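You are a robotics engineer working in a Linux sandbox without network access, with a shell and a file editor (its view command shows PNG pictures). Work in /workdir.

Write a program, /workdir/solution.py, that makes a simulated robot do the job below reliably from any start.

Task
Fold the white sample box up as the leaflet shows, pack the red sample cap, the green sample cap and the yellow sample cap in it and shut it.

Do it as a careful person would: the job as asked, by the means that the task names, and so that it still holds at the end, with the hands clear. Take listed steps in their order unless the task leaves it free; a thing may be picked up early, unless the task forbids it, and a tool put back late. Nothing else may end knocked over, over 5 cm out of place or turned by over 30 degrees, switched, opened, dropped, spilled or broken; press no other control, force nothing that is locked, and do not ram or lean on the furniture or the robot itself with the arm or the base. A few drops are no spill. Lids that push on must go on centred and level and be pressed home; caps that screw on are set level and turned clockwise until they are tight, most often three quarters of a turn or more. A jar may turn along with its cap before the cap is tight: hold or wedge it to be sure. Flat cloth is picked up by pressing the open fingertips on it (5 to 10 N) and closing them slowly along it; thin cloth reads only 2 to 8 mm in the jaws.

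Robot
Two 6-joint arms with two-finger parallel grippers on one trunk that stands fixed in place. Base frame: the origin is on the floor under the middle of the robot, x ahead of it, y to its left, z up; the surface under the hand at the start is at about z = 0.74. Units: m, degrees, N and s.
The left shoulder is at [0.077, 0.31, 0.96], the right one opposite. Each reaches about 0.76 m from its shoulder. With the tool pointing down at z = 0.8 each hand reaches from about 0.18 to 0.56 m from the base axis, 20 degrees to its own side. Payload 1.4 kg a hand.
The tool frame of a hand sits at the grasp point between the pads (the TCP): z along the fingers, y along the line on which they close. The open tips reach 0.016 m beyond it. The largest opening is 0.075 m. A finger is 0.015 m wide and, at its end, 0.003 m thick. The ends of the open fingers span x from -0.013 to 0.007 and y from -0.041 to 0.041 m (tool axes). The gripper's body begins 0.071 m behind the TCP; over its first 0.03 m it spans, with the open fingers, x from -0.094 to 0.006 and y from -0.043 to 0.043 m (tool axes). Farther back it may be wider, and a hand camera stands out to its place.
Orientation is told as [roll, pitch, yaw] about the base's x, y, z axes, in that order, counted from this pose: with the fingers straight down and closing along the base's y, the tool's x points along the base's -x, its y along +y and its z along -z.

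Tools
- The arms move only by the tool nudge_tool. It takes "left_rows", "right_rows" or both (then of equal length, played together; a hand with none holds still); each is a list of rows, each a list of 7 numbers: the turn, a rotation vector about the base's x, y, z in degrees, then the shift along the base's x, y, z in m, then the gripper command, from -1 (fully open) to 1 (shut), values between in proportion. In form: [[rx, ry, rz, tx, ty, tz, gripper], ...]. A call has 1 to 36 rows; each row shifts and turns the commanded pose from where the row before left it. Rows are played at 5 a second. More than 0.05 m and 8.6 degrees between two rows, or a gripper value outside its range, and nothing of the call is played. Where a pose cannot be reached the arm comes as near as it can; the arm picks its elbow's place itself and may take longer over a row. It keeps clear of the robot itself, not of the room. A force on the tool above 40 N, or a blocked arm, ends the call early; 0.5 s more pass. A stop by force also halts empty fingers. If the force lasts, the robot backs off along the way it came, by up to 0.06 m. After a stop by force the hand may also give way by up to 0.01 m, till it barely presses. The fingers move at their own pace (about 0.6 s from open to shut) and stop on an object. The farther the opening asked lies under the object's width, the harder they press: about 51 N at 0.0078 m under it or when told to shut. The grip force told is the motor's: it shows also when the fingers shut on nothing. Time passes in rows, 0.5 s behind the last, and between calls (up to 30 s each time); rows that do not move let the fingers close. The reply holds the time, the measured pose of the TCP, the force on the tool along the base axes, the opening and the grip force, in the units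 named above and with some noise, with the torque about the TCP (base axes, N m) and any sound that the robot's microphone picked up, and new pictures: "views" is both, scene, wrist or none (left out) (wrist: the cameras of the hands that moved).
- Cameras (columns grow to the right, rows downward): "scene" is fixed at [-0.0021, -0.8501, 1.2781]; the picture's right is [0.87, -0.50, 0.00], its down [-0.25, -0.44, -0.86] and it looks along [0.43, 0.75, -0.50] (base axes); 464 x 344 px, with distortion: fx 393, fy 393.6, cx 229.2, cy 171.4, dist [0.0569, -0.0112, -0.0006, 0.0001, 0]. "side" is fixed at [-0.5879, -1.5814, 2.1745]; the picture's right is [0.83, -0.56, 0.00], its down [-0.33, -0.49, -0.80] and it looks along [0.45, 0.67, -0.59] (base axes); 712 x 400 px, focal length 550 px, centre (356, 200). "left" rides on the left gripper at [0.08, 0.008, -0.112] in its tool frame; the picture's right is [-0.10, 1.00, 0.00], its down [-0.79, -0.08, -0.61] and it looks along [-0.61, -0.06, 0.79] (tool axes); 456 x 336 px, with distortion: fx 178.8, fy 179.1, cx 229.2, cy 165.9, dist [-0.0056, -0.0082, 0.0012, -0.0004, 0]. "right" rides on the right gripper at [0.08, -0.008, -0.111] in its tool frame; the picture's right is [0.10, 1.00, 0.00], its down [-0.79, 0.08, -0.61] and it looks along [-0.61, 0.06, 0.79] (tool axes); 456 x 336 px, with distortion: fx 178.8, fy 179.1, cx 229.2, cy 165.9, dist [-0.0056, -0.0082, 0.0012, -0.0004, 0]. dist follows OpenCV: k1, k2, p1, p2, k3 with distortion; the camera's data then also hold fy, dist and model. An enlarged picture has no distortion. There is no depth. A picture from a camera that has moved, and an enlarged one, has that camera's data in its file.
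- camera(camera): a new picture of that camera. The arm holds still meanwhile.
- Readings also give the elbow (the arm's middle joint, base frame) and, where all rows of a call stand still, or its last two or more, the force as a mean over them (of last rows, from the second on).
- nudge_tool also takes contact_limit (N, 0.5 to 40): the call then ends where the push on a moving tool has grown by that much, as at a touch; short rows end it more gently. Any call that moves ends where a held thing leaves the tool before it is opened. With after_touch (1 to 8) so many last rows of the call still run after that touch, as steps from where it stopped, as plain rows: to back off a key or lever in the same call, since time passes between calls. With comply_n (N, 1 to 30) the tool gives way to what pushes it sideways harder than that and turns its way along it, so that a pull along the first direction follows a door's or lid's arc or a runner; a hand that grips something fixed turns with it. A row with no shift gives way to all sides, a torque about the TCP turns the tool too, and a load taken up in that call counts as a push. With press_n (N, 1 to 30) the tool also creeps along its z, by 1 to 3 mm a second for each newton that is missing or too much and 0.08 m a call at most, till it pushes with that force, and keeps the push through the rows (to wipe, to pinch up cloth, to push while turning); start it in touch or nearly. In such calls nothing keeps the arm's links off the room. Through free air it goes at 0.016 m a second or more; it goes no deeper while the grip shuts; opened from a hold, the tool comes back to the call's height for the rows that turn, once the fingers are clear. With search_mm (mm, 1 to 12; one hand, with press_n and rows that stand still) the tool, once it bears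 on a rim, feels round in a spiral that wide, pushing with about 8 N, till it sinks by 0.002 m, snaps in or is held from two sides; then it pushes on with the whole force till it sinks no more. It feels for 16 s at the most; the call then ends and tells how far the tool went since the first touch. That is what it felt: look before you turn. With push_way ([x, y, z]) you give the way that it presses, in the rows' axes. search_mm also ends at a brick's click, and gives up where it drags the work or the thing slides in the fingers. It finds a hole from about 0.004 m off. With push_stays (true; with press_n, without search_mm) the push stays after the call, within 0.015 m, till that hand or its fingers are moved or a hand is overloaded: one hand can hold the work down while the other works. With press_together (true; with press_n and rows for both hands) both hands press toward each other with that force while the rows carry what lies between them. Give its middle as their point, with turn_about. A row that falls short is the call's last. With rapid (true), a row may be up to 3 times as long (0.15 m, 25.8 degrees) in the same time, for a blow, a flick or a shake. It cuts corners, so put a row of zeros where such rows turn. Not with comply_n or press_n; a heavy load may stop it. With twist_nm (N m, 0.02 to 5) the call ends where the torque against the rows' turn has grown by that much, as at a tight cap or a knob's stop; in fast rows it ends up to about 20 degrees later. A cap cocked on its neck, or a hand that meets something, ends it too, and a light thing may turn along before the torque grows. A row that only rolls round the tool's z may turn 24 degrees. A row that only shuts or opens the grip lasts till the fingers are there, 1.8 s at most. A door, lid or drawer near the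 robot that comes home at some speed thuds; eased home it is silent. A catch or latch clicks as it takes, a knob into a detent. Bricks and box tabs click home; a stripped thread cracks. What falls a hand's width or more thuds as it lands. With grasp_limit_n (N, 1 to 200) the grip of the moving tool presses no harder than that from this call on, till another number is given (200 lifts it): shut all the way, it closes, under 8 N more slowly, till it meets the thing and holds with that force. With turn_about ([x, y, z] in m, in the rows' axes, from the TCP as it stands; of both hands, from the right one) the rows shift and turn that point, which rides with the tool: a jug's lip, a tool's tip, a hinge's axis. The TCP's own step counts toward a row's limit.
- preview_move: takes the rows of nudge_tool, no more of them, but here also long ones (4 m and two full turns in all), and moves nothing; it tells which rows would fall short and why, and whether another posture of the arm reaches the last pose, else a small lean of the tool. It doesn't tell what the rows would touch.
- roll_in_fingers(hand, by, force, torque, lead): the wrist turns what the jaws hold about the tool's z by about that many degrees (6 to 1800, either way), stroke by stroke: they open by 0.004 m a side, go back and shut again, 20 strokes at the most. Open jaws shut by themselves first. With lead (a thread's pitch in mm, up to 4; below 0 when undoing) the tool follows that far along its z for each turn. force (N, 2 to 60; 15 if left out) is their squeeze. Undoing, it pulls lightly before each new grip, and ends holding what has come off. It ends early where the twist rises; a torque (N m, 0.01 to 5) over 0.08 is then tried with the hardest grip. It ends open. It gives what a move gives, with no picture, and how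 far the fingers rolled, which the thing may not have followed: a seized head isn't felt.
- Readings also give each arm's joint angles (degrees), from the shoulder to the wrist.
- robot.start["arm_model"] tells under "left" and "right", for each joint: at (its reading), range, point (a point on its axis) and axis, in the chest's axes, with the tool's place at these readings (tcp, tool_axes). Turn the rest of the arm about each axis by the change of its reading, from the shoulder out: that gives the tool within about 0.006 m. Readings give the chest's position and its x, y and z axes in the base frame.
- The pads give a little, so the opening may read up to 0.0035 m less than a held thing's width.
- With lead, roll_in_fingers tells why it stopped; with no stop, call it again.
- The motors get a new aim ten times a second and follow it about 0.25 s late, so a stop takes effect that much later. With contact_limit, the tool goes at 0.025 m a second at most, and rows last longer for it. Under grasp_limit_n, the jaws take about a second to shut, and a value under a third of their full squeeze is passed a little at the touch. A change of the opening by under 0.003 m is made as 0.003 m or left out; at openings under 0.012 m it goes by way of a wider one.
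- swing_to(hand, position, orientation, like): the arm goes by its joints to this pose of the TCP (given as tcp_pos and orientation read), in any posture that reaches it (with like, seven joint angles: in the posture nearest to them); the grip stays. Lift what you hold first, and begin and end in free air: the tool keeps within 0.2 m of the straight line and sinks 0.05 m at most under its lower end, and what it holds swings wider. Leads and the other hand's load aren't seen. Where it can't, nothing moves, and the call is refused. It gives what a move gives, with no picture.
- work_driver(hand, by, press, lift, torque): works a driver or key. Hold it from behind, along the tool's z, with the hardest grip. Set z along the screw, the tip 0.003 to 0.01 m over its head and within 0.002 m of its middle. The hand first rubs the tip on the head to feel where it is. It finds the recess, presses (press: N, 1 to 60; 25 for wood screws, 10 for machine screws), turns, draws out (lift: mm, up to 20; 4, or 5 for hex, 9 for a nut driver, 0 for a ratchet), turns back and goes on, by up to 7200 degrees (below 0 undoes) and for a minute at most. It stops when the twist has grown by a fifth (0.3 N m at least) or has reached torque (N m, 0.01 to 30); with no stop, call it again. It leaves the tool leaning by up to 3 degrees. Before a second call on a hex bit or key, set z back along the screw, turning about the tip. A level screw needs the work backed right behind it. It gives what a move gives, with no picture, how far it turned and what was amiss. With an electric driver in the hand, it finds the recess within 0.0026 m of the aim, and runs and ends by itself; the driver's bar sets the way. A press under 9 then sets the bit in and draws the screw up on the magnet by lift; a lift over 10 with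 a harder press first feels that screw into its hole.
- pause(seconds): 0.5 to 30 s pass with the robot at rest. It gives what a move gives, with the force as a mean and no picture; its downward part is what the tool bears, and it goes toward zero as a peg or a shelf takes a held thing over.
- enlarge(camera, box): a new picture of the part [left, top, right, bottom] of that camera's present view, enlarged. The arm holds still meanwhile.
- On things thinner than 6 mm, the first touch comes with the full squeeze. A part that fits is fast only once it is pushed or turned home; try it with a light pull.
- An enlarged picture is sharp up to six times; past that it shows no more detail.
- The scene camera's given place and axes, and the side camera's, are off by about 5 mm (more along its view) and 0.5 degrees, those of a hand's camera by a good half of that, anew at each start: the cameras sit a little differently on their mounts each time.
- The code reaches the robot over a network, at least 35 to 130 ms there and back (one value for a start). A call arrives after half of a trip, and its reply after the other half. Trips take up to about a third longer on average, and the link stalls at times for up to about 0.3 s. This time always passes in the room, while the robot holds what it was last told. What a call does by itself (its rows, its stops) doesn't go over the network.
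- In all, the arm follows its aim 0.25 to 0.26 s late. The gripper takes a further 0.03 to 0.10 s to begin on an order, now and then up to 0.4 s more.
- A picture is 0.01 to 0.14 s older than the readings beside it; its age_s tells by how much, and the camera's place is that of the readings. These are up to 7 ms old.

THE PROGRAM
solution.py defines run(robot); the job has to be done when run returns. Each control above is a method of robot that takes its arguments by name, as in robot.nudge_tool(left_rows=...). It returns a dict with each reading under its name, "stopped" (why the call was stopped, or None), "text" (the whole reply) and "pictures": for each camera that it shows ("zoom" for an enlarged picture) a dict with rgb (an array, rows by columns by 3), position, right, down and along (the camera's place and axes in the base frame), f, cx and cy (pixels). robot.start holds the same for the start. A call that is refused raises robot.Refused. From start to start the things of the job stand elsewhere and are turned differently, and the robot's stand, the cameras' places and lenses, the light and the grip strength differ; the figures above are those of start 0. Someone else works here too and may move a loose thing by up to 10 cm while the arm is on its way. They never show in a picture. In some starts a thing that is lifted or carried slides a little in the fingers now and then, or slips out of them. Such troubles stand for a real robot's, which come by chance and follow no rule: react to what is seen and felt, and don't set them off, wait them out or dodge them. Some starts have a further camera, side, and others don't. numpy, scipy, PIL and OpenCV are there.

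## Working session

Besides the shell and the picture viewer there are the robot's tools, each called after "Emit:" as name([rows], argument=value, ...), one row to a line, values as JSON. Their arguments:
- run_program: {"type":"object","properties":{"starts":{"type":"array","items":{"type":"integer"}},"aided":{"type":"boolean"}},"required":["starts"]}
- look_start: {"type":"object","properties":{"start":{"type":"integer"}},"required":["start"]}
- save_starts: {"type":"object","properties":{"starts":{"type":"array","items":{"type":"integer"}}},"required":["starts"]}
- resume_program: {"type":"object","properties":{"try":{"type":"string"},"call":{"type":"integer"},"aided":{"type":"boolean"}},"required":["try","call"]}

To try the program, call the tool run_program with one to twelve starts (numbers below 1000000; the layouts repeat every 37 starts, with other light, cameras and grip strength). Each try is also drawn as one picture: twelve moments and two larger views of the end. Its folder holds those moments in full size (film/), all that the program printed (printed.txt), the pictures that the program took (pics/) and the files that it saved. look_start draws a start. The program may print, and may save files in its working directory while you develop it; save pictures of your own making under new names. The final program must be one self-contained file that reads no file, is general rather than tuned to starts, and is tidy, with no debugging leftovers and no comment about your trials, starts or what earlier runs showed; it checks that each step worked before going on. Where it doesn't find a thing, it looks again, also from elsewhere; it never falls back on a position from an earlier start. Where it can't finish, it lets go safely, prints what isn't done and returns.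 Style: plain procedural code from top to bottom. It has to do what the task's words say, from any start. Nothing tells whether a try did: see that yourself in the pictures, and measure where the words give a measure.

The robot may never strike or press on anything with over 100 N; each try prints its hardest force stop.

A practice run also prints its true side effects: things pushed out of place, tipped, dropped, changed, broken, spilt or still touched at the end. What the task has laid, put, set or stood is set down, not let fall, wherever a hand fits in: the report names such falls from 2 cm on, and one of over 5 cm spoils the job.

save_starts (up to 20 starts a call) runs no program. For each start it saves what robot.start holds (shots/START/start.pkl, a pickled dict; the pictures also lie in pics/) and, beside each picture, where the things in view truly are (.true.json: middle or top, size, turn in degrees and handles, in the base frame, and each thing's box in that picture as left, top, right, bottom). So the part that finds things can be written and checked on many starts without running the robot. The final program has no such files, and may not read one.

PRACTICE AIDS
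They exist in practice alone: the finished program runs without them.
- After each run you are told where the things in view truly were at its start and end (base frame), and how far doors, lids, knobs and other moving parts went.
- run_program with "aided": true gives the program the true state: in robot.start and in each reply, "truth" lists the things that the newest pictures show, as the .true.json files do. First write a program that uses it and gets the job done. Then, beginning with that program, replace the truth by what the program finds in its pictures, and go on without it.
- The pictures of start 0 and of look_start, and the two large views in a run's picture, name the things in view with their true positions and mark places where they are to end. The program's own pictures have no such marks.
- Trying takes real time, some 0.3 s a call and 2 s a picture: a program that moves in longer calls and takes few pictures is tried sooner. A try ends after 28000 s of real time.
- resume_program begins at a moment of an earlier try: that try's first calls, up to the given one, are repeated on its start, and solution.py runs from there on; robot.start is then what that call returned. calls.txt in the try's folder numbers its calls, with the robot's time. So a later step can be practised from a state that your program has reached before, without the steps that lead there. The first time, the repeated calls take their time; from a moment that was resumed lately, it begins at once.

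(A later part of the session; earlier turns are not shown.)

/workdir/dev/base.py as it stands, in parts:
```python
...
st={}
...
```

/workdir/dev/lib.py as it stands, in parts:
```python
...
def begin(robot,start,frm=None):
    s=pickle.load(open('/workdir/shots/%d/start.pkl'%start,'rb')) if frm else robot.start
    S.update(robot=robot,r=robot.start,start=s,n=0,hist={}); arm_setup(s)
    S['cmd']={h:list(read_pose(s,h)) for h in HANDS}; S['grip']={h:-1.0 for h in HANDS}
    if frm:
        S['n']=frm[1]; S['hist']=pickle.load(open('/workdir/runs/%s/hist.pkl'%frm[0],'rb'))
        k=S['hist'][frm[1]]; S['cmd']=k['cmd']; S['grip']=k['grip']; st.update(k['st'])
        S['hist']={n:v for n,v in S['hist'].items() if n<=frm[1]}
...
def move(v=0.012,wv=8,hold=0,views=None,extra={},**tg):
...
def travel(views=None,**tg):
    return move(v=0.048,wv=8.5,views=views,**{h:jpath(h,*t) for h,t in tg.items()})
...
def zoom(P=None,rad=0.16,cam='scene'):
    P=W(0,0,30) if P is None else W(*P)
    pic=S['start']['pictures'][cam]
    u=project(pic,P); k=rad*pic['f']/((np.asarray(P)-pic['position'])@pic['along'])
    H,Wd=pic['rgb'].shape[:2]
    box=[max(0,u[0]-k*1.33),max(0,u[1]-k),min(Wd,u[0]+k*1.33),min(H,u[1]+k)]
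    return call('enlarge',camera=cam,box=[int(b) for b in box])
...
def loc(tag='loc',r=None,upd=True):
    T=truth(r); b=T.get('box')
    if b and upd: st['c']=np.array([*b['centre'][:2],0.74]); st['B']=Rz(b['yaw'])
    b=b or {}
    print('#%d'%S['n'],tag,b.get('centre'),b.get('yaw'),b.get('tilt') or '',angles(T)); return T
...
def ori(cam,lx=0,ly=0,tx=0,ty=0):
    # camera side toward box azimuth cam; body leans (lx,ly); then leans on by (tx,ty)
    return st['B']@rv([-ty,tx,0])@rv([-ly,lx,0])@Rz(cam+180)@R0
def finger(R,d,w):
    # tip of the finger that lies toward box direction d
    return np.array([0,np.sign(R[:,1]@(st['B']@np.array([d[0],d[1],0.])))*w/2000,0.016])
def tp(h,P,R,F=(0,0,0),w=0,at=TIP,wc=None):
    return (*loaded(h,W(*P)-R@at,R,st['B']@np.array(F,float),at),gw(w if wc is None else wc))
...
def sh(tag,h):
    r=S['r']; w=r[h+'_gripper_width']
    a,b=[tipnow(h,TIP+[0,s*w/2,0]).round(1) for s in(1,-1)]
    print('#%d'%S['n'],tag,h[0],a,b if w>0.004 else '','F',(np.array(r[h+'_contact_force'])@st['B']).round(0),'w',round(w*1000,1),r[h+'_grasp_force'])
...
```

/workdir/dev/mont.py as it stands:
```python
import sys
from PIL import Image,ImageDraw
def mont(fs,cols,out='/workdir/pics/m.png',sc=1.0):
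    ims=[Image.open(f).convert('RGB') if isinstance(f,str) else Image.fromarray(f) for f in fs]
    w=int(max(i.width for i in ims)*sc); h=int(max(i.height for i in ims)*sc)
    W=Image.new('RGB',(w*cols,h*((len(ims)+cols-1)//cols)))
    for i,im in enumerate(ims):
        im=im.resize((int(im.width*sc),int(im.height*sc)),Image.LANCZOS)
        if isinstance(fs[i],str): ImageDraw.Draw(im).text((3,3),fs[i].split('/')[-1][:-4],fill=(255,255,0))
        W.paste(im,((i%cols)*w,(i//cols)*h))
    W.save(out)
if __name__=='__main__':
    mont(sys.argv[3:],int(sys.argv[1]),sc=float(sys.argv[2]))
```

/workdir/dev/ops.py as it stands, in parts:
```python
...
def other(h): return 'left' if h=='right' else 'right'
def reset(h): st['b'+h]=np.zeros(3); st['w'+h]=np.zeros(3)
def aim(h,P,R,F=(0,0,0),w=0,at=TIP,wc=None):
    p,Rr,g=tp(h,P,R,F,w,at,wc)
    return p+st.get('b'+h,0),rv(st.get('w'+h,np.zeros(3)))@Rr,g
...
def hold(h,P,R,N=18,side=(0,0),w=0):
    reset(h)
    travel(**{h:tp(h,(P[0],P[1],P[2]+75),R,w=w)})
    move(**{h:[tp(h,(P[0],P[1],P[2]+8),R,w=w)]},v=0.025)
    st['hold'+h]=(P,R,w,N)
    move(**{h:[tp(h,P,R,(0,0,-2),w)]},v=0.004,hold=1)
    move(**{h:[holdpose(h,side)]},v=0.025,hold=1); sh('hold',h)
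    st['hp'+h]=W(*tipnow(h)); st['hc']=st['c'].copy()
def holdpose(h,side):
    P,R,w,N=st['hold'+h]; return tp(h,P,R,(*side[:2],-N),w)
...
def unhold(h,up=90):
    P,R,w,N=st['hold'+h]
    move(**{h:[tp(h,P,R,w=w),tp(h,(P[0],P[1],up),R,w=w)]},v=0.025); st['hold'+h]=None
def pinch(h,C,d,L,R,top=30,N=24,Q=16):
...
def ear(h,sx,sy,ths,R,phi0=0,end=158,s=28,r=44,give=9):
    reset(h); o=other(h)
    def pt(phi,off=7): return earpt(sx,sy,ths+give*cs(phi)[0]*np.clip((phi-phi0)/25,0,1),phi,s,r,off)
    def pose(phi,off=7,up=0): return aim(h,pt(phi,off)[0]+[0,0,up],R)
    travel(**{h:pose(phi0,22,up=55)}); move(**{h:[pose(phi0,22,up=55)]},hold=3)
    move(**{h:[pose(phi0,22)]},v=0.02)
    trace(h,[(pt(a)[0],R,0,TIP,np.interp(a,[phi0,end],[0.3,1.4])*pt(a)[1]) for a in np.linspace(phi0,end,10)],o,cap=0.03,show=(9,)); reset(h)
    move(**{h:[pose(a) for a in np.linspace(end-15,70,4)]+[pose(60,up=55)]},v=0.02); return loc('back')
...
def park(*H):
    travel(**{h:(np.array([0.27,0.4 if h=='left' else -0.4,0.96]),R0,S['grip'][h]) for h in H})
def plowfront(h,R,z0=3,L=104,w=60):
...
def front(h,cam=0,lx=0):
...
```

Emit:
resume_program(try="037_start2", call=15, aided=true)

```text
start 2: the program ran to its end; ended at 113 s after 62 calls; force stops 0; side effects: sample carton is still touched; picture: runs/039_start2/film.png
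truly, at the start (base frame, m): white sample box middle [0.409, -0.18, 0.741], turned 172.0 degrees; red sample cap middle [0.278, 0.177, 0.753], turned 145.0 degrees; white sample box inside top [0.409, -0.182, 0.743], turned 172.0 degrees; green sample cap middle [0.496, 0.147, 0.753], turned 28.0 degrees; yellow sample cap middle [0.381, 0.129, 0.753], turned 1.0 degrees; white sample box right side middle [0.298, -0.164, 0.741], turned to 0.0 degrees (shut 90.0, open 0.0); white sample box right front ear middle [0.315, -0.048, 0.741], turned to -0.0 degrees (shut 90.0, open 0.0); white sample box front wall middle [0.426, -0.064, 0.741], turned to -0.0 degrees (shut 90.0, open 0.0); white sample box right back ear middle [0.282, -0.28, 0.741], turned to 0.0 degrees (shut 90.0, open 0.0); purple paste jar middle [0.235, 0.345, 0.759], turned -90.0 degrees; white sample box inner wall middle [0.434, -0.007, 0.741], turned to 0.0 degrees (shut 90.0, open 0.0); white sample box wall top middle [0.43, -0.035, 0.741], turned to -0.0 degrees (shut 90.0, open 0.0); white sample box back wall middle [0.393, -0.296, 0.741], turned to -0.0 degrees (shut 90.0, open 0.0); white sample box left side middle [0.52, -0.196, 0.741], turned to 0.0 degrees (shut 90.0, open 0.0); teal box middle [0.42, 0.43, 0.767], turned -90.0 degrees; white sample box left front ear middle [0.537, -0.08, 0.741], turned to -0.0 degrees (shut 90.0, open 0.0)
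truly, at the end (base frame, m): white sample box middle [0.392, -0.144, 0.741], turned 177.0 degrees; red sample cap middle [0.278, 0.177, 0.753], turned 145.0 degrees; white sample box inside top [0.392, -0.146, 0.743], turned 177.0 degrees; green sample cap middle [0.496, 0.147, 0.753], turned 28.0 degrees; yellow sample cap middle [0.381, 0.129, 0.753], turned 1.0 degrees; white sample box front wall middle [0.397, -0.027, 0.741], turned to -0.0 degrees (shut 90.0, open 0.0); white sample box left side middle [0.478, -0.148, 0.767], turned to 91.2 degrees (shut 90.0, open 0.0); white sample box right side middle [0.305, -0.14, 0.767], turned to 90.4 degrees (shut 90.0, open 0.0); white sample box wall top middle [0.398, 0.002, 0.742], turned to 0.1 degrees (shut 90.0, open 0.0); white sample box left back ear middle [0.491, -0.259, 0.767], turned to -40.2 degrees (shut 90.0, open 0.0); white sample box right front ear middle [0.292, -0.028, 0.767], turned to -39.3 degrees (shut 90.0, open 0.0); white sample box inner wall middle [0.4, 0.031, 0.742], turned to -0.0 degrees (shut 90.0, open 0.0); white sample box left front ear middle [0.501, -0.038, 0.767], turned to -40.2 degrees (shut 90.0, open 0.0); white sample box back wall middle [0.386, -0.261, 0.742], turned to 0.0 degrees (shut 90.0, open 0.0); white sample box right back ear middle [0.282, -0.249, 0.767], turned to -39.3 degrees (shut 90.0, open 0.0); white sample box left lid wing middle [0.483, -0.381, 0.742], turned to 0.1 degrees (shut 90.0, open 0.0)
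truly, parts that move: white sample box right side turns from 90 (shut) to 0 (open) degrees: 0 at the start, 0 to 161.6 on the way, 90.4 at the end; white sample box right front ear turns from 90 (shut) to 0 (open) degrees: -0 at the start, -78.9 to -0 on the way, -39.3 at the end; white sample box front wall turns from 90 (shut) to 0 (open) degrees: -0 at the start, -0 to -0 on the way, -0 at the end; white sample box right back ear turns from 90 (shut) to 0 (open) degrees: 0 at the start, -78.9 to 0 on the way, -39.3 at the end; white sample box inner wall turns from 90 (shut) to 0 (open) degrees: 0 at the start, 0 to 0 on the way, -0 at the end; white sample box wall top turns from 90 (shut) to 0 (open) degrees: -0 at the start, -0 to 0.1 on the way, 0.1 at the end; white sample box back wall turns from 90 (shut) to 0 (open) degrees: -0 at the start, -0 to -0 on the way, 0 at the end; white sample box left side turns from 90 (shut) to 0 (open) degrees: 0 at the start, 0 to 161.3 on the way, 91.2 at the end
#19 down r [148.9  46.4   0.6] [74.  46.6  2.4] F [ 0. -0. 24.] w 74.9 0.0
#20 close r [141.6  46.7   0.5] [78.2 46.7  2.2] F [ 1. -0. 25.] w 63.4 11.0
#21 lift r [127.1  46.2  31.8] [77.2 46.2  3.9] F [ 2.  0. 23.] w 57.2 8.7
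#24 pinched [0.393, -0.143, 0.741] 178.0  rs=14
#25 loc [0.393, -0.143, 0.741] 178.0  rs=14
50 [ 5. -2.  4.] 75 [-3. -1. -2.] 95 [-5. -1. -3.] 115 [4. 2. 1.] 135 [2. 2. 1.] 
#36 10 [-32.9  31.2] [0.393, -0.143, 0.741] 178.0  rs=139 rfe=-9 rbe=-9
#38 14 [-36.9  27.7] [0.393, -0.143, 0.741] 178.0  rs=145 rfe=-22 rbe=-22
#40 17 [-39.9  24.5] [0.393, -0.143, 0.741] 178.0  rs=150 rfe=-39 rbe=-39
#42 20 [-43.5  17.7] [0.393, -0.143, 0.741] 178.0  rfe=-75 rs=160 rbe=-75
#44 23 [-44.5  15.9] [0.393, -0.143, 0.741] 178.0  rfe=-79 rs=162 rbe=-79
#46 back [0.393, -0.143, 0.741] 178.0  rs=90 rbe=-39 rfe=-39
#50 down r [-66.9  43.7   1.8] [-141.    43.8   -1.5] F [ 5. -0. 24.] w 74.2 0.0
#51 close r [-73.3  43.8   1.6] [-135.2   43.9   -1.3] F [-1. -1. 24.] w 61.9 12.1
#52 lift r [-71.2  44.3   0.1] [-118.6   44.3   25.9] F [-1. -0. 20.] w 54.0 7.7
#55 pinched [0.392, -0.143, 0.741] 178.0  ls=14 rs=90 rfe=-39 rbe=-39
#56 loc [0.392, -0.143, 0.741] 178.0  ls=14 rs=90 rfe=-39 rbe=-39
50 [-6. -2.  8.] 75 [-8. -2.  4.] 95 [-3. -2.  3.] 115 [ 6. -2.  0.] 135 [10. -2. -6.] 
#67 10 [-37.1  30.4] [0.392, -0.144, 0.741] 177.0  ls=137 lbe=-4 rs=90 lfe=-4 rfe=-39 rbe=-39
#69 14 [-41.2  26.2] [0.392, -0.144, 0.741] 177.0  ls=143 lbe=-17 rs=90 lfe=-17 rfe=-39 rbe=-39
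#71 17 [-46.4  21.7] [0.392, -0.144, 0.741] 177.0  ls=148 lbe=-29 rs=90 lfe=-29 rfe=-39 rbe=-39
#73 20 [-51.3  13.9] [0.392, -0.144, 0.741] 177.0  lbe=-74 ls=160 rs=90 lfe=-74 rfe=-39 rbe=-39
#75 23 [-54.4   8.7] [0.392, -0.144, 0.741] 177.0  lbe=-79 ls=161 rs=90 lfe=-79 rfe=-39 rbe=-39
#77 back [0.392, -0.144, 0.741] 177.0  ls=91 rs=90 lbe=-40 rfe=-39 lfe=-40 rbe=-39
```

```bash
cd /workdir && cat > dev/e10.py <<'E'
def run(robot):
    begin(robot,2,('039_start2',77))
    ear('right',-1,1,90,ori(295,0,20),-39,give=5)
    ear('right',1,1,90,ori(295,0,20),-39,give=5)
    unhold('left',90); park('left')
    pinch('right',(0,-146),(0,-1),51,ori(0,0,0),top=38); loc('pinched')
    move(right=[tp('right',(0,-100,110),ori(0,0,20))],v=0.03)
    hold('right',(0,30,3),ori(0,0,20),18)
    ear('left',-1,-1,90,ori(55,15,-25),-39,give=5)
    ear('left',1,-1,90,ori(45,0,-20),-39,give=5)
    plowfront('left',ori(0,10,0,0,-12))
    front('left',0,lx=15)
E
cat dev/lib.py dev/ops.py dev/e10.py > solution.py
```

```text
(no output)
```

Emit:
resume_program(try="039_start2", call=77, aided=true)

```text
start 2: the program ran to its end; ended at 271 s after 119 calls; force stops 0; side effects: sample carton is still touched; sample carton front is still touched; sample carton inner is still touched; picture: runs/040_start2/film.png
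truly, at the start (base frame, m): white sample box middle [0.409, -0.18, 0.741], turned 172.0 degrees; red sample cap middle [0.278, 0.177, 0.753], turned 145.0 degrees; white sample box inside top [0.409, -0.182, 0.743], turned 172.0 degrees; green sample cap middle [0.496, 0.147, 0.753], turned 28.0 degrees; yellow sample cap middle [0.381, 0.129, 0.753], turned 1.0 degrees; white sample box right side middle [0.298, -0.164, 0.741], turned to 0.0 degrees (shut 90.0, open 0.0); white sample box right front ear middle [0.315, -0.048, 0.741], turned to -0.0 degrees (shut 90.0, open 0.0); white sample box front wall middle [0.426, -0.064, 0.741], turned to -0.0 degrees (shut 90.0, open 0.0); white sample box right back ear middle [0.282, -0.28, 0.741], turned to 0.0 degrees (shut 90.0, open 0.0); purple paste jar middle [0.235, 0.345, 0.759], turned -90.0 degrees; white sample box inner wall middle [0.434, -0.007, 0.741], turned to 0.0 degrees (shut 90.0, open 0.0); white sample box wall top middle [0.43, -0.035, 0.741], turned to -0.0 degrees (shut 90.0, open 0.0); white sample box back wall middle [0.393, -0.296, 0.741], turned to -0.0 degrees (shut 90.0, open 0.0); white sample box left side middle [0.52, -0.196, 0.741], turned to 0.0 degrees (shut 90.0, open 0.0); teal box middle [0.42, 0.43, 0.767], turned -90.0 degrees; white sample box left front ear middle [0.537, -0.08, 0.741], turned to -0.0 degrees (shut 90.0, open 0.0)
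truly, at the end (base frame, m): white sample box middle [0.396, -0.15, 0.741], turned 177.0 degrees; red sample cap middle [0.278, 0.177, 0.753], turned 145.0 degrees; white sample box inside top [0.396, -0.152, 0.743], turned 177.0 degrees; green sample cap middle [0.496, 0.147, 0.753], turned 28.0 degrees; yellow sample cap middle [0.381, 0.129, 0.753], turned 1.0 degrees; white sample box wall top middle [0.4, -0.063, 0.795], turned to 40.0 degrees (shut 90.0, open 0.0); white sample box inner wall middle [0.399, -0.09, 0.795], turned to 54.1 degrees (shut 90.0, open 0.0); white sample box front wall middle [0.4, -0.059, 0.767], turned to 92.2 degrees (shut 90.0, open 0.0); white sample box right front ear middle [0.338, -0.067, 0.77], turned to 106.3 degrees (shut 90.0, open 0.0); white sample box left front ear middle [0.462, -0.073, 0.771], turned to 106.2 degrees (shut 90.0, open 0.0); white sample box back wall middle [0.39, -0.267, 0.741], turned to 0.0 degrees (shut 90.0, open 0.0); white sample box right back ear middle [0.329, -0.24, 0.77], turned to 79.7 degrees (shut 90.0, open 0.0); white sample box left back ear middle [0.453, -0.246, 0.77], turned to 79.1 degrees (shut 90.0, open 0.0); white sample box right side middle [0.306, -0.146, 0.767], turned to 82.5 degrees (shut 90.0, open 0.0); white sample box left side middle [0.486, -0.154, 0.767], turned to 82.4 degrees (shut 90.0, open 0.0); white sample box lid middle [0.385, -0.379, 0.741], turned to -0.0 degrees (shut 90.0, open 0.0)
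truly, parts that move: white sample box right side turns from 90 (shut) to 0 (open) degrees: 0 at the start, 0 to 161.6 on the way, 82.5 at the end; white sample box right front ear turns from 90 (shut) to 0 (open) degrees: -0 at the start, -78.9 to 153.7 on the way, 106.3 at the end; white sample box front wall turns from 90 (shut) to 0 (open) degrees: -0 at the start, -0.8 to 93.2 on the way, 92.2 at the end; white sample box right back ear turns from 90 (shut) to 0 (open) degrees: 0 at the start, -78.9 to 154.3 on the way, 79.7 at the end; white sample box inner wall turns from 90 (shut) to 0 (open) degrees: 0 at the start, 0 to 54.1 on the way, 54.1 at the end; white sample box wall top turns from 90 (shut) to 0 (open) degrees: -0 at the start, -0 to 50.5 on the way, 40 at the end; white sample box back wall turns from 90 (shut) to 0 (open) degrees: -0 at the start, -0 to 0.1 on the way, 0 at the end; white sample box left side turns from 90 (shut) to 0 (open) degrees: 0 at the start, 0 to 161.3 on the way, 82.4 at the end
fe=-40
-6,-1,-1 3,2,0 4,1,1 -1,0,0 -1,0,0 -3,0,0 -1,0,2 1,0,0 -2,-1,0 -2,-1,1 #107  [0.392, -0.144, 0.741] 177.0  rbe=154 rs=83 rfe=-39 ls=83 lbe=79 lfe=-40
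#109 back [0.392, -0.144, 0.741] 177.0  rbe=80 rs=83 rfe=-39 ls=83 lbe=79 lfe=-40
#115 down r [   1.3 -201.9   -0.3] [   1.4 -127.1    3.3] F [ 0. -2. 24.] w 74.9 0.1
#116 close r [   1.7 -199.1   -0.6] [   1.7 -127.6    3.3] F [ 1.  1. 24.] w 71.6 11.2
#117 lift r [   1.6 -161.2   21.9] [  -0.3 -129.6    0.6] F [ 8.  0. 25.] w 38.2 0.1
#120 pinched [0.396, -0.15, 0.742] 177.0  iw=9 rfe=-39 lfe=-30 rs=83 ls=80 rbe=80 lbe=79
#125 hold r [ 1.9 34.6 -0.1]  F [ 1.  1. 17.] w 0.0 40.7
1,-3,0 -2,1,1 -2,1,1 0,1,0 2,0,0 0,1,0 0,-1,-3 3,-1,-4 3,0,-3 3,2,-1 #139  [0.396, -0.15, 0.741] 177.0  lfe=150 ls=83 rbe=80 lbe=79 rs=83 iw=9 rfe=-39
#141 back [0.396, -0.15, 0.741] 177.0  lfe=78 rbe=80 lbe=79 rs=83 ls=83 iw=9 rfe=-39
-8,-1,-6 1,-1,-4 3,0,5 2,-1,2 0,0,1 -2,3,2 -1,1,0 0,-1,-2 -1,0,0 -2,1,3 #155  [0.396, -0.15, 0.741] 177.0  rfe=154 rs=81 lbe=79 rbe=80 ls=83 lfe=78 iw=9
#157 back [0.396, -0.15, 0.741] 177.0  rfe=80 lbe=79 rbe=80 ls=83 rs=81 iw=9 lfe=78
#160 pre l [  -0.8 -193.5    4.8] [  -0.5 -134.3   18.7] F [-1. -4.  0.] w 60.8 1.5
#162 35 [ 1. -0.  1.] [0.396, -0.15, 0.741] 177.0  iw=23 wt=12 fw=12 lbe=79 rbe=80 rfe=80 lfe=78 ls=83 rs=81
#164 65 [ 1.  3. -8.] [0.396, -0.15, 0.741] 177.0  iw=26 wt=14 lbe=79 rbe=80 fw=41 rfe=80 ls=82 rs=81 lfe=78
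#166 95 [ 1. -8. -3.] [0.396, -0.15, 0.741] 177.0  iw=20 wt=11 rbe=80 lbe=79 fw=91 rfe=92 rs=81 ls=81 lfe=92
#168 back [0.396, -0.15, 0.741] 177.0  iw=11 rbe=80 lbe=79 wt=3 rs=81 ls=81 fw=44 rfe=80 lfe=78
1,0,0 3,-5,-3 0,-5,-4 0,-2,-1 -1,1,0 #178  [0.396, -0.15, 0.741] 177.0  wt=3 fw=79 iw=11 rfe=87 lfe=87 rbe=80 lbe=79 rs=81 ls=81
-1,-2,-7 1,3,2 1,2,2 -1,4,8 #183  [0.396, -0.15, 0.741] 177.0  wt=11 iw=20 fw=91 rfe=93 lfe=93 rbe=80 lbe=79 rs=81 ls=81
-1,4,6 #185  [0.396, -0.15, 0.741] 177.0  wt=17 iw=27 fw=93 rfe=108 lfe=108 rbe=80 lbe=79 rs=81 ls=81
-1,2,4 #187  [0.396, -0.15, 0.741] 177.0  wt=35 iw=27 fw=93 rfe=109 lfe=110 rbe=80 lbe=79 rs=81 ls=81
-1,2,0 #189  [0.396, -0.15, 0.741] 177.0  wt=48 iw=27 fw=93 rfe=108 lfe=109 rbe=80 lbe=79 rs=81 ls=81
0,0,-8 0,-2,-16 #192  [0.396, -0.15, 0.741] 177.0  wt=50 iw=32 fw=93 rfe=108 lfe=108 rbe=80 lbe=79 rs=82 ls=82
1,-5,-23 1,-9,-28 #195  [0.396, -0.15, 0.741] 177.0  wt=40 iw=54 fw=92 rfe=106 lfe=106 rbe=80 lbe=79 rs=82 ls=82
#196 lim [0.396, -0.15, 0.741] 177.0  wt=40 iw=54 fw=92 rfe=106 lfe=106 rbe=80 lbe=79 rs=82 ls=82
```

```bash
cd /workdir && cat >> dev/ops.py <<'E'
def upright(h,sx,R,y=-60,F=2.5):
    reset(h); o=other(h); travel(**{h:aim(h,(sx*118,y,90),R)})
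    move(**{h:[aim(h,(sx*118,y,38),R),aim(h,(sx*92,y,38),R,(-sx*F,0,0))],o:[holdpose(o,(sx*F*0.8,0))]},v=0.02,hold=1); sh('up',h); loc('up',upd=False)
    move(**{h:[aim(h,(sx*115,y,40),R),aim(h,(sx*115,y,90),R)],o:[holdpose(o,(0,0))]},v=0.02); loc()
E
cat > dev/e10.py <<'E'
def run(robot):
    begin(robot,2,('040_start2',157))
    upright('left',1,ori(45,0,-20))
    upright('left',-1,ori(55,15,-25),y=-75)
    plowfront('left',ori(0,10,0,0,-12))
    front('left',0,lx=15)
E
cat dev/lib.py dev/ops.py dev/e10.py > solution.py
```

```text
(no output)
```

Emit:
resume_program(try="040_start2", call=157, aided=true)

```text
start 2: the program ran to its end; ended at 286 s after 51 calls; force stops 0; side effects: sample carton front is still touched; sample carton inner is still touched; picture: runs/041_start2/film.png
truly, at the start (base frame, m): white sample box middle [0.409, -0.18, 0.741], turned 172.0 degrees; red sample cap middle [0.278, 0.177, 0.753], turned 145.0 degrees; white sample box inside top [0.409, -0.182, 0.743], turned 172.0 degrees; green sample cap middle [0.496, 0.147, 0.753], turned 28.0 degrees; yellow sample cap middle [0.381, 0.129, 0.753], turned 1.0 degrees; white sample box right side middle [0.298, -0.164, 0.741], turned to 0.0 degrees (shut 90.0, open 0.0); white sample box right front ear middle [0.315, -0.048, 0.741], turned to -0.0 degrees (shut 90.0, open 0.0); white sample box front wall middle [0.426, -0.064, 0.741], turned to -0.0 degrees (shut 90.0, open 0.0); white sample box right back ear middle [0.282, -0.28, 0.741], turned to 0.0 degrees (shut 90.0, open 0.0); purple paste jar middle [0.235, 0.345, 0.759], turned -90.0 degrees; white sample box inner wall middle [0.434, -0.007, 0.741], turned to 0.0 degrees (shut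 90.0, open 0.0); white sample box wall top middle [0.43, -0.035, 0.741], turned to -0.0 degrees (shut 90.0, open 0.0); white sample box back wall middle [0.393, -0.296, 0.741], turned to -0.0 degrees (shut 90.0, open 0.0); white sample box left side middle [0.52, -0.196, 0.741], turned to 0.0 degrees (shut 90.0, open 0.0); teal box middle [0.42, 0.43, 0.767], turned -90.0 degrees; white sample box left front ear middle [0.537, -0.08, 0.741], turned to -0.0 degrees (shut 90.0, open 0.0)
truly, at the end (base frame, m): white sample box middle [0.394, -0.149, 0.742], turned 178.0 degrees; red sample cap middle [0.278, 0.177, 0.753], turned 145.0 degrees; white sample box inside top [0.394, -0.151, 0.743], turned 178.0 degrees; green sample cap middle [0.496, 0.147, 0.753], turned 28.0 degrees; yellow sample cap middle [0.381, 0.129, 0.753], turned 1.0 degrees; white sample box inner wall middle [0.397, -0.075, 0.777], turned to 104.8 degrees (shut 90.0, open 0.0); white sample box wall top middle [0.398, -0.059, 0.795], turned to 42.5 degrees (shut 90.0, open 0.0); white sample box front wall middle [0.398, -0.057, 0.767], turned to 88.8 degrees (shut 90.0, open 0.0); white sample box right front ear middle [0.339, -0.058, 0.769], turned to 89.5 degrees (shut 90.0, open 0.0); white sample box left front ear middle [0.457, -0.063, 0.769], turned to 89.5 degrees (shut 90.0, open 0.0); white sample box back wall middle [0.389, -0.266, 0.742], turned to -0.0 degrees (shut 90.0, open 0.0); white sample box left back ear middle [0.451, -0.245, 0.769], turned to 79.1 degrees (shut 90.0, open 0.0); white sample box right back ear middle [0.33, -0.24, 0.769], turned to 79.7 degrees (shut 90.0, open 0.0); white sample box left side middle [0.483, -0.153, 0.767], turned to 85.7 degrees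 (shut 90.0, open 0.0); white sample box right side middle [0.306, -0.145, 0.767], turned to 85.7 degrees (shut 90.0, open 0.0); white sample box lid middle [0.385, -0.378, 0.741], turned to -0.0 degrees (shut 90.0, open 0.0)
truly, parts that move: white sample box right side turns from 90 (shut) to 0 (open) degrees: 0 at the start, 0 to 92 on the way, 85.7 at the end; white sample box right front ear turns from 90 (shut) to 0 (open) degrees: -0 at the start, -39.3 to 153.7 on the way, 89.5 at the end; white sample box front wall turns from 90 (shut) to 0 (open) degrees: -0 at the start, -0.8 to 92.1 on the way, 88.8 at the end; white sample box right back ear turns from 90 (shut) to 0 (open) degrees: 0 at the start, -39.3 to 154.3 on the way, 79.7 at the end; white sample box inner wall turns from 90 (shut) to 0 (open) degrees: 0 at the start, 0 to 104.8 on the way, 104.8 at the end; white sample box wall top turns from 90 (shut) to 0 (open) degrees: -0 at the start, -0 to 51.2 on the way, 42.5 at the end; white sample box back wall turns from 90 (shut) to 0 (open) degrees: -0 at the start, -0 to 0.1 on the way, -0 at the end; white sample box left side turns from 90 (shut) to 0 (open) degrees: 0 at the start, 0 to 92 on the way, 85.7 at the end
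#159 up l [101.6 -62.4  39.8]  F [3. 1. 0.] w 0.0 41.4
#160 up [0.396, -0.15, 0.741] 177.0  rfe=80 rs=92 rbe=80 lbe=79 ls=83 lfe=78 iw=9
#162 loc [0.396, -0.15, 0.741] 177.0  rbe=80 lbe=79 rs=91 ls=83 rfe=80 lfe=78 iw=9
#164 up l [-95.3 -78.7  34.3]  F [-5. -0. -1.] w 0.0 41.2
#165 up [0.396, -0.15, 0.741] 177.0  lfe=78 rbe=80 lbe=79 ls=92 rs=91 iw=9 rfe=80
#167 loc [0.396, -0.15, 0.741] 177.0  rbe=80 lbe=79 lfe=78 rs=91 ls=92 rfe=80 iw=9
#171 pre l [  -0.9 -192.7    3.9] [  -0.3 -133.4   17.4] F [-1. -4.  1.] w 60.8 2.0
#173 35 [ 1. -1.  2.] [0.396, -0.15, 0.741] 177.0  iw=23 wt=12 fw=12 rbe=80 lbe=79 rfe=80 lfe=78 rs=90 ls=90
#175 65 [ 1.  1. -8.] [0.396, -0.15, 0.741] 177.0  iw=25 wt=13 rbe=80 lbe=79 fw=43 rs=86 ls=84 rfe=82 lfe=81
#177 95 [ 1. -9. -4.] [0.396, -0.15, 0.741] 177.0  iw=20 wt=11 rbe=80 lbe=79 fw=91 rs=84 ls=83 rfe=91 lfe=91
#179 back [0.396, -0.15, 0.741] 177.0  iw=11 rbe=80 lbe=79 wt=3 rs=84 ls=83 fw=44 rfe=81 lfe=80
0,0,0 1,-5,-2 0,-5,-3 0,-2,-1 -2,1,0 #189  [0.396, -0.15, 0.741] 177.0  wt=3 fw=78 iw=11 rfe=88 lfe=87 rbe=80 lbe=79 rs=83 ls=82
0,-2,-6 2,2,-2 0,2,2 -1,4,8 #194  [0.396, -0.15, 0.741] 177.0  wt=11 iw=20 fw=91 rfe=91 lfe=91 rbe=80 lbe=79 rs=83 ls=82
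-1,3,7 #196  [0.396, -0.15, 0.741] 177.0  wt=20 iw=27 fw=92 rfe=106 lfe=104 rbe=80 lbe=79 rs=83 ls=82
-1,2,5 #198  [0.396, -0.15, 0.741] 177.0  wt=37 iw=27 fw=92 rfe=107 lfe=104 rbe=80 lbe=79 rs=83 ls=82
-1,1,-1 #200  [0.396, -0.15, 0.741] 177.0  wt=49 iw=27 fw=92 rfe=106 lfe=104 rbe=80 lbe=79 rs=83 ls=82
0,-1,-8 1,-7,-12 #203  [0.396, -0.15, 0.741] 177.0  wt=48 iw=44 fw=92 rfe=101 lfe=100 rbe=80 lbe=79 rs=83 ls=83
1,-7,-16 2,-7,-11 #206  [0.396, -0.15, 0.741] 177.0  wt=42 iw=85 fw=91 rfe=93 lfe=93 rbe=80 lbe=79 rs=84 ls=84
STOP stopped in row 2 (left hand): the held thing left the tool; the commanded pose is now the measured one
#208 abort [0.394, -0.149, 0.741] 178.0  iw=105 wt=42 fw=89 rfe=90 lfe=90 lbe=79 rbe=80 ls=86 rs=86
```

```bash
cd /workdir && cat > dev/e10.py <<'E'
def run(robot):
    begin(robot,2,('041_start2',208)); st['lax']=1
    h='left'; o='right'; d=(0,1); reset(h); sh('now',h)
    def R(l): return ori(0,15,0,0,-l)
    def pose(y,z,l,w,Fy=0,Fz=0,wc=None): return aim(h,(0,y,z),R(l),(0,Fy,Fz),w,finger(R(l),d,w),wc)
    move(left=[pose(-60,28,4,35,2,-1)],hold=2); sh('a',h); loc(upd=False)
    move(left=[pose(-70,24,0,25,2,0)],hold=2); sh('a',h); loc(upd=False)
    move(left=[pose(-81,24,0,12,1,0,0)],hold=5); sh('a',h); loc(upd=False)
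    move(left=[pose(-81,24,0,12,0,-6,0)],hold=2); sh('a',h); loc(upd=False)
    move(left=[pose(-81,24,0,12,0,-12,0)],hold=2); sh('a',h); loc(upd=False)
    move(left=[pose(-81,24,0,12,0,0,0)],hold=2)
    move(left=[pose(-72,24,0,30)],hold=2); sh('a',h); loc(upd=False)
    move(left=[pose(-72,90,0,30)],hold=2); zoom((0,-80,25),0.09); loc(upd=False)
E
cat dev/lib.py dev/ops.py dev/e10.py > solution.py
```

```text
(no output)
```

Emit:
resume_program(try="041_start2", call=208, aided=true)

```text
start 2: the program ran to its end; ended at 302 s after 16 calls; force stops 0; side effects: none; picture: runs/042_start2/film.png
truly, at the start (base frame, m): white sample box middle [0.409, -0.18, 0.741], turned 172.0 degrees; red sample cap middle [0.278, 0.177, 0.753], turned 145.0 degrees; white sample box inside top [0.409, -0.182, 0.743], turned 172.0 degrees; green sample cap middle [0.496, 0.147, 0.753], turned 28.0 degrees; yellow sample cap middle [0.381, 0.129, 0.753], turned 1.0 degrees; white sample box right side middle [0.298, -0.164, 0.741], turned to 0.0 degrees (shut 90.0, open 0.0); white sample box right front ear middle [0.315, -0.048, 0.741], turned to -0.0 degrees (shut 90.0, open 0.0); white sample box front wall middle [0.426, -0.064, 0.741], turned to -0.0 degrees (shut 90.0, open 0.0); white sample box right back ear middle [0.282, -0.28, 0.741], turned to 0.0 degrees (shut 90.0, open 0.0); purple paste jar middle [0.235, 0.345, 0.759], turned -90.0 degrees; white sample box inner wall middle [0.434, -0.007, 0.741], turned to 0.0 degrees (shut 90.0, open 0.0); white sample box wall top middle [0.43, -0.035, 0.741], turned to -0.0 degrees (shut 90.0, open 0.0); white sample box back wall middle [0.393, -0.296, 0.741], turned to -0.0 degrees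 (shut 90.0, open 0.0); white sample box left side middle [0.52, -0.196, 0.741], turned to 0.0 degrees (shut 90.0, open 0.0); teal box middle [0.42, 0.43, 0.767], turned -90.0 degrees; white sample box left front ear middle [0.537, -0.08, 0.741], turned to -0.0 degrees (shut 90.0, open 0.0)
truly, at the end (base frame, m): white sample box middle [0.391, -0.148, 0.742], turned -180.0 degrees; red sample cap middle [0.278, 0.177, 0.753], turned 145.0 degrees; white sample box inside top [0.391, -0.15, 0.743], turned -180.0 degrees; green sample cap middle [0.496, 0.147, 0.753], turned 28.0 degrees; yellow sample cap middle [0.381, 0.129, 0.753], turned 1.0 degrees; white sample box inner wall middle [0.39, -0.048, 0.799], turned to 71.0 degrees (shut 90.0, open 0.0); white sample box wall top middle [0.39, -0.025, 0.785], turned to 32.1 degrees (shut 90.0, open 0.0); white sample box left back ear middle [0.451, -0.241, 0.768], turned to 78.9 degrees (shut 90.0, open 0.0); white sample box front wall middle [0.39, -0.041, 0.762], turned to 52.4 degrees (shut 90.0, open 0.0); white sample box back wall middle [0.392, -0.265, 0.742], turned to -0.0 degrees (shut 90.0, open 0.0); white sample box right back ear middle [0.332, -0.242, 0.768], turned to 79.4 degrees (shut 90.0, open 0.0); white sample box left front ear middle [0.449, -0.057, 0.768], turned to 85.7 degrees (shut 90.0, open 0.0); white sample box right front ear middle [0.332, -0.058, 0.768], turned to 85.7 degrees (shut 90.0, open 0.0); white sample box left side middle [0.479, -0.147, 0.767], turned to 87.8 degrees (shut 90.0, open 0.0); white sample box right side middle [0.304, -0.149, 0.767], turned to 87.8 degrees (shut 90.0, open 0.0); white sample box lid middle [0.393, -0.377, 0.741], turned to 0.0 degrees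 (shut 90.0, open 0.0)
truly, parts that move: white sample box right side turns from 90 (shut) to 0 (open) degrees: 0 at the start, 0 to 92 on the way, 87.8 at the end; white sample box right front ear turns from 90 (shut) to 0 (open) degrees: -0 at the start, -0 to 106.9 on the way, 85.7 at the end; white sample box front wall turns from 90 (shut) to 0 (open) degrees: -0 at the start, -0 to 92.1 on the way, 52.4 at the end; white sample box right back ear turns from 90 (shut) to 0 (open) degrees: 0 at the start, 0 to 79.7 on the way, 79.4 at the end; white sample box inner wall turns from 90 (shut) to 0 (open) degrees: 0 at the start, 0 to 122.5 on the way, 71 at the end; white sample box wall top turns from 90 (shut) to 0 (open) degrees: -0 at the start, -0 to 58.3 on the way, 32.1 at the end; white sample box back wall turns from 90 (shut) to 0 (open) degrees: -0 at the start, -1.9 to -0 on the way, -0 at the end; white sample box left side turns from 90 (shut) to 0 (open) degrees: 0 at the start, 0 to 92 on the way, 87.8 at the end
#208 now l [ -1.2 -91.3  32.7] [ -1.2 -65.4  32.9] F [ 1. -0. -1.] w 25.9 5.0
#209 a l [ -3.1 -79.6  29.1] [ -2.7 -45.   33.2] F [ 0. -0.  2.] w 34.9 1.2
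#210 loc [0.395, -0.161, 0.741] 178.0  iw=96 wt=42 fw=88 rfe=89 lfe=89 lbe=79 rbe=80 ls=86 rs=86
#211 a l [ -3.6 -74.7  29.8] [ -3.3 -50.   31.6] F [ 1. -1.  1.] w 24.8 1.7
#212 loc [0.395, -0.166, 0.742] 177.0  iw=106 wt=44 fw=89 rfe=90 lfe=90 rs=86 ls=86 rbe=80 lbe=79
#213 a l [ -3.4 -76.6  29.6] [ -3.3 -68.4  30. ] F [1. 2. 2.] w 8.3 48.4
#214 loc [0.398, -0.165, 0.746] 180.0 3 wt=56 iw=122 fw=91 rfe=90 lfe=90 rs=88 ls=88 rbe=80 lbe=79 bw=-2
#215 a l [ -2.8 -78.3  28.6] [ -2.6 -70.   28.9] F [-1.  3.  7.] w 8.3 48.4
#216 loc [0.398, -0.164, 0.746] 180.0 3 wt=57 iw=122 fw=90 rfe=90 lfe=90 rs=88 ls=88 rbe=80 lbe=79 bw=-2
#217 a l [ -1.9 -78.9  27.6] [ -1.7 -70.6  27.9] F [ 0.  2. 12.] w 8.3 46.7
#218 loc [0.398, -0.164, 0.746] 180.0 3 wt=58 iw=121 fw=90 rfe=90 lfe=90 rs=88 ls=88 rbe=80 lbe=79 bw=-2
#220 a l [ -4.2 -89.1  28.9] [ -4.  -59.   30.1] F [1. 2. 1.] w 30.2 0.3
#221 loc [0.398, -0.157, 0.741] 180.0  iw=104 wt=46 fw=88 rfe=89 lfe=89 rbe=80 lbe=79 rs=88 ls=88
#224 loc [0.391, -0.148, 0.742] -180.0  iw=71 wt=32 lbe=79 fw=52 rbe=79 lfe=86 rfe=86 ls=88 rs=88
```

```bash
cd /workdir && ls runs/042_start2/pics; python3 dev/mont.py 2 0.8 runs/042_start2/pics/214_zoom.png runs/042_start2/pics/218_zoom.png runs/042_start2/pics/221_zoom.png runs/042_start2/pics/223_zoom.png
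```

```text
247_zoom.json
247_zoom.png
249_zoom.json
249_zoom.png
252_zoom.json
252_zoom.png
254_zoom.json
254_zoom.png
256_zoom.json
256_zoom.png
258_zoom.json
258_zoom.png
261_zoom.json
261_zoom.png
263_zoom.json
263_zoom.png
264_zoom.json
264_zoom.pngTraceback (most recent call last):
  File "/workdir/dev/mont.py", line 13, in <module>
    mont(sys.argv[3:],int(sys.argv[1]),sc=float(sys.argv[2]))
    ~~~~^^^^^^^^^^^^^^^^^^^^^^^^^^^^^^^^^^^^^^^^^^^^^^^^^^^^^
  File "/workdir/dev/mont.py", line 4, in mont
    ims=[Image.open(f).convert('RGB') if isinstance(f,str) else Image.fromarray(f) for f in fs]
         ~~~~~~~~~~^^^
    fp = builtins.open(filename, "rb")
FileNotFoundError: [Errno 2] No such file or directory: 'runs/042_start2/pics/214_zoom.png'
```

View /workdir/pics/m.png

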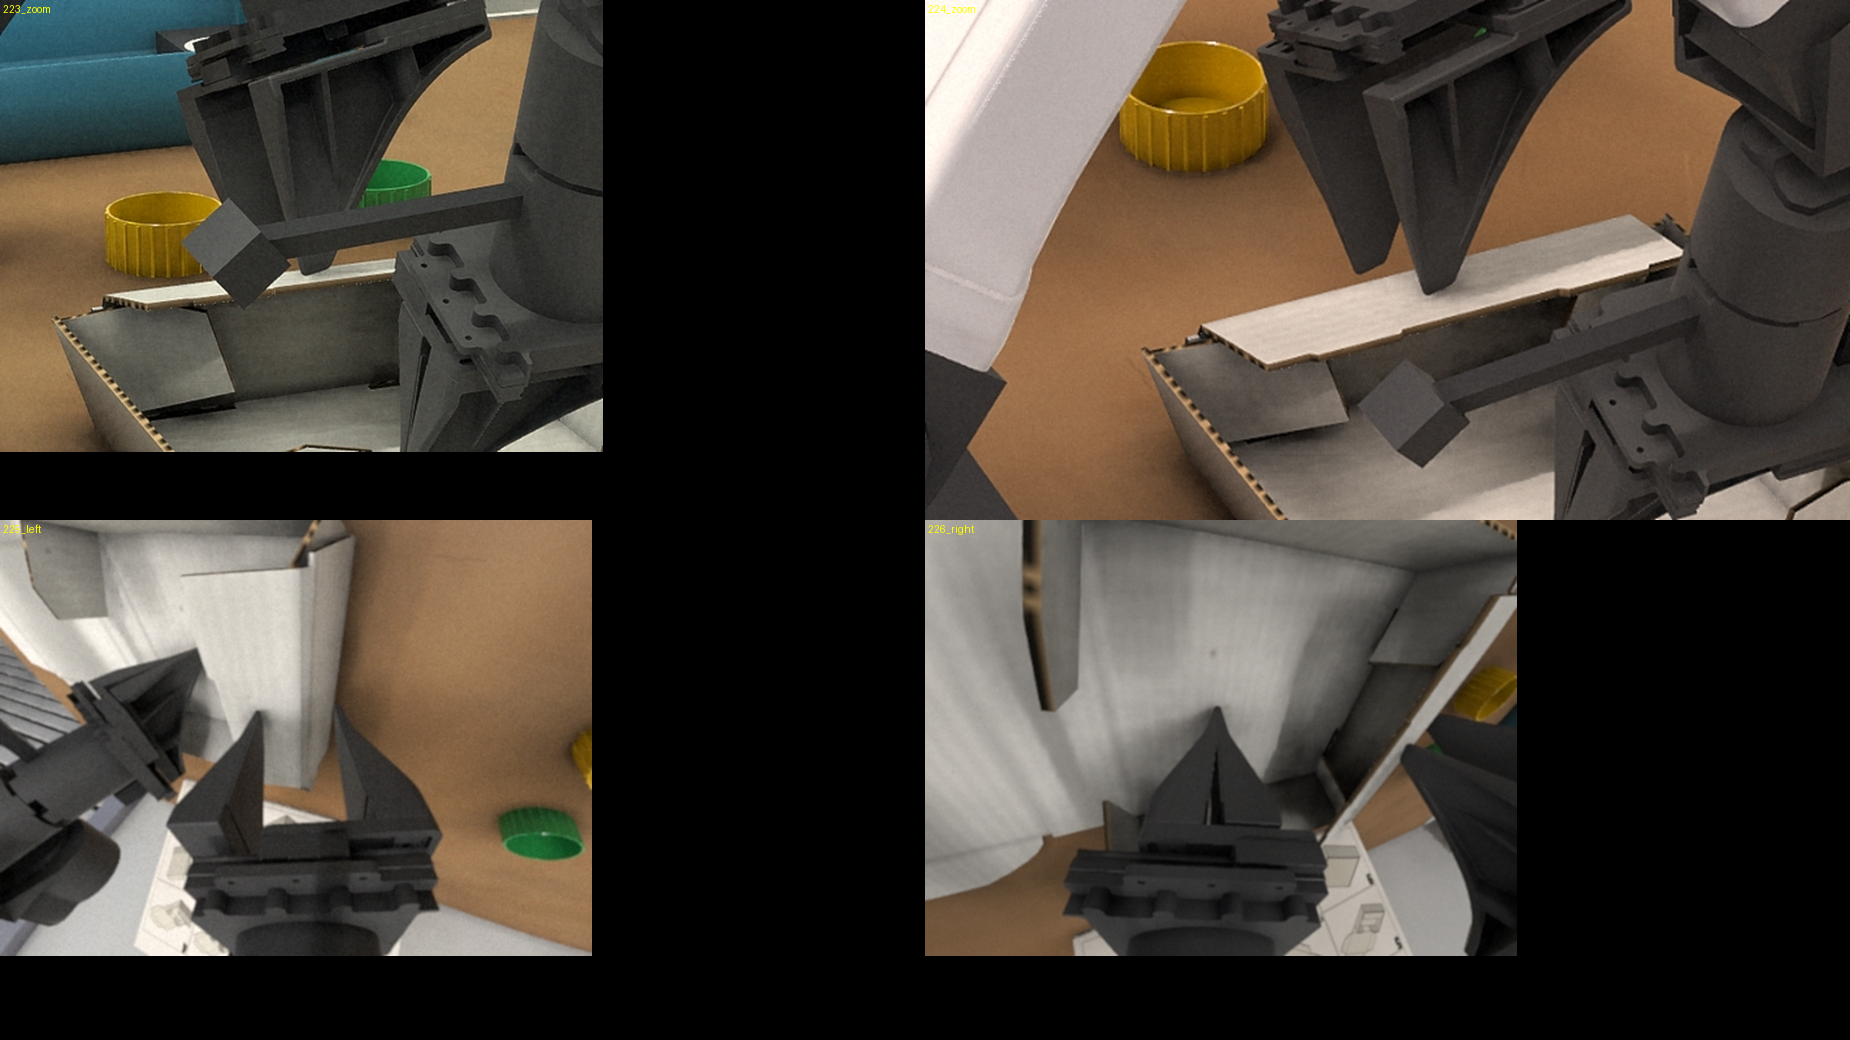

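```bash
cd /workdir && python3 dev/mont.py 2 0.9 runs/042_start2/pics/{252,254,258,261}_zoom.png
```

```text
(no output)
```

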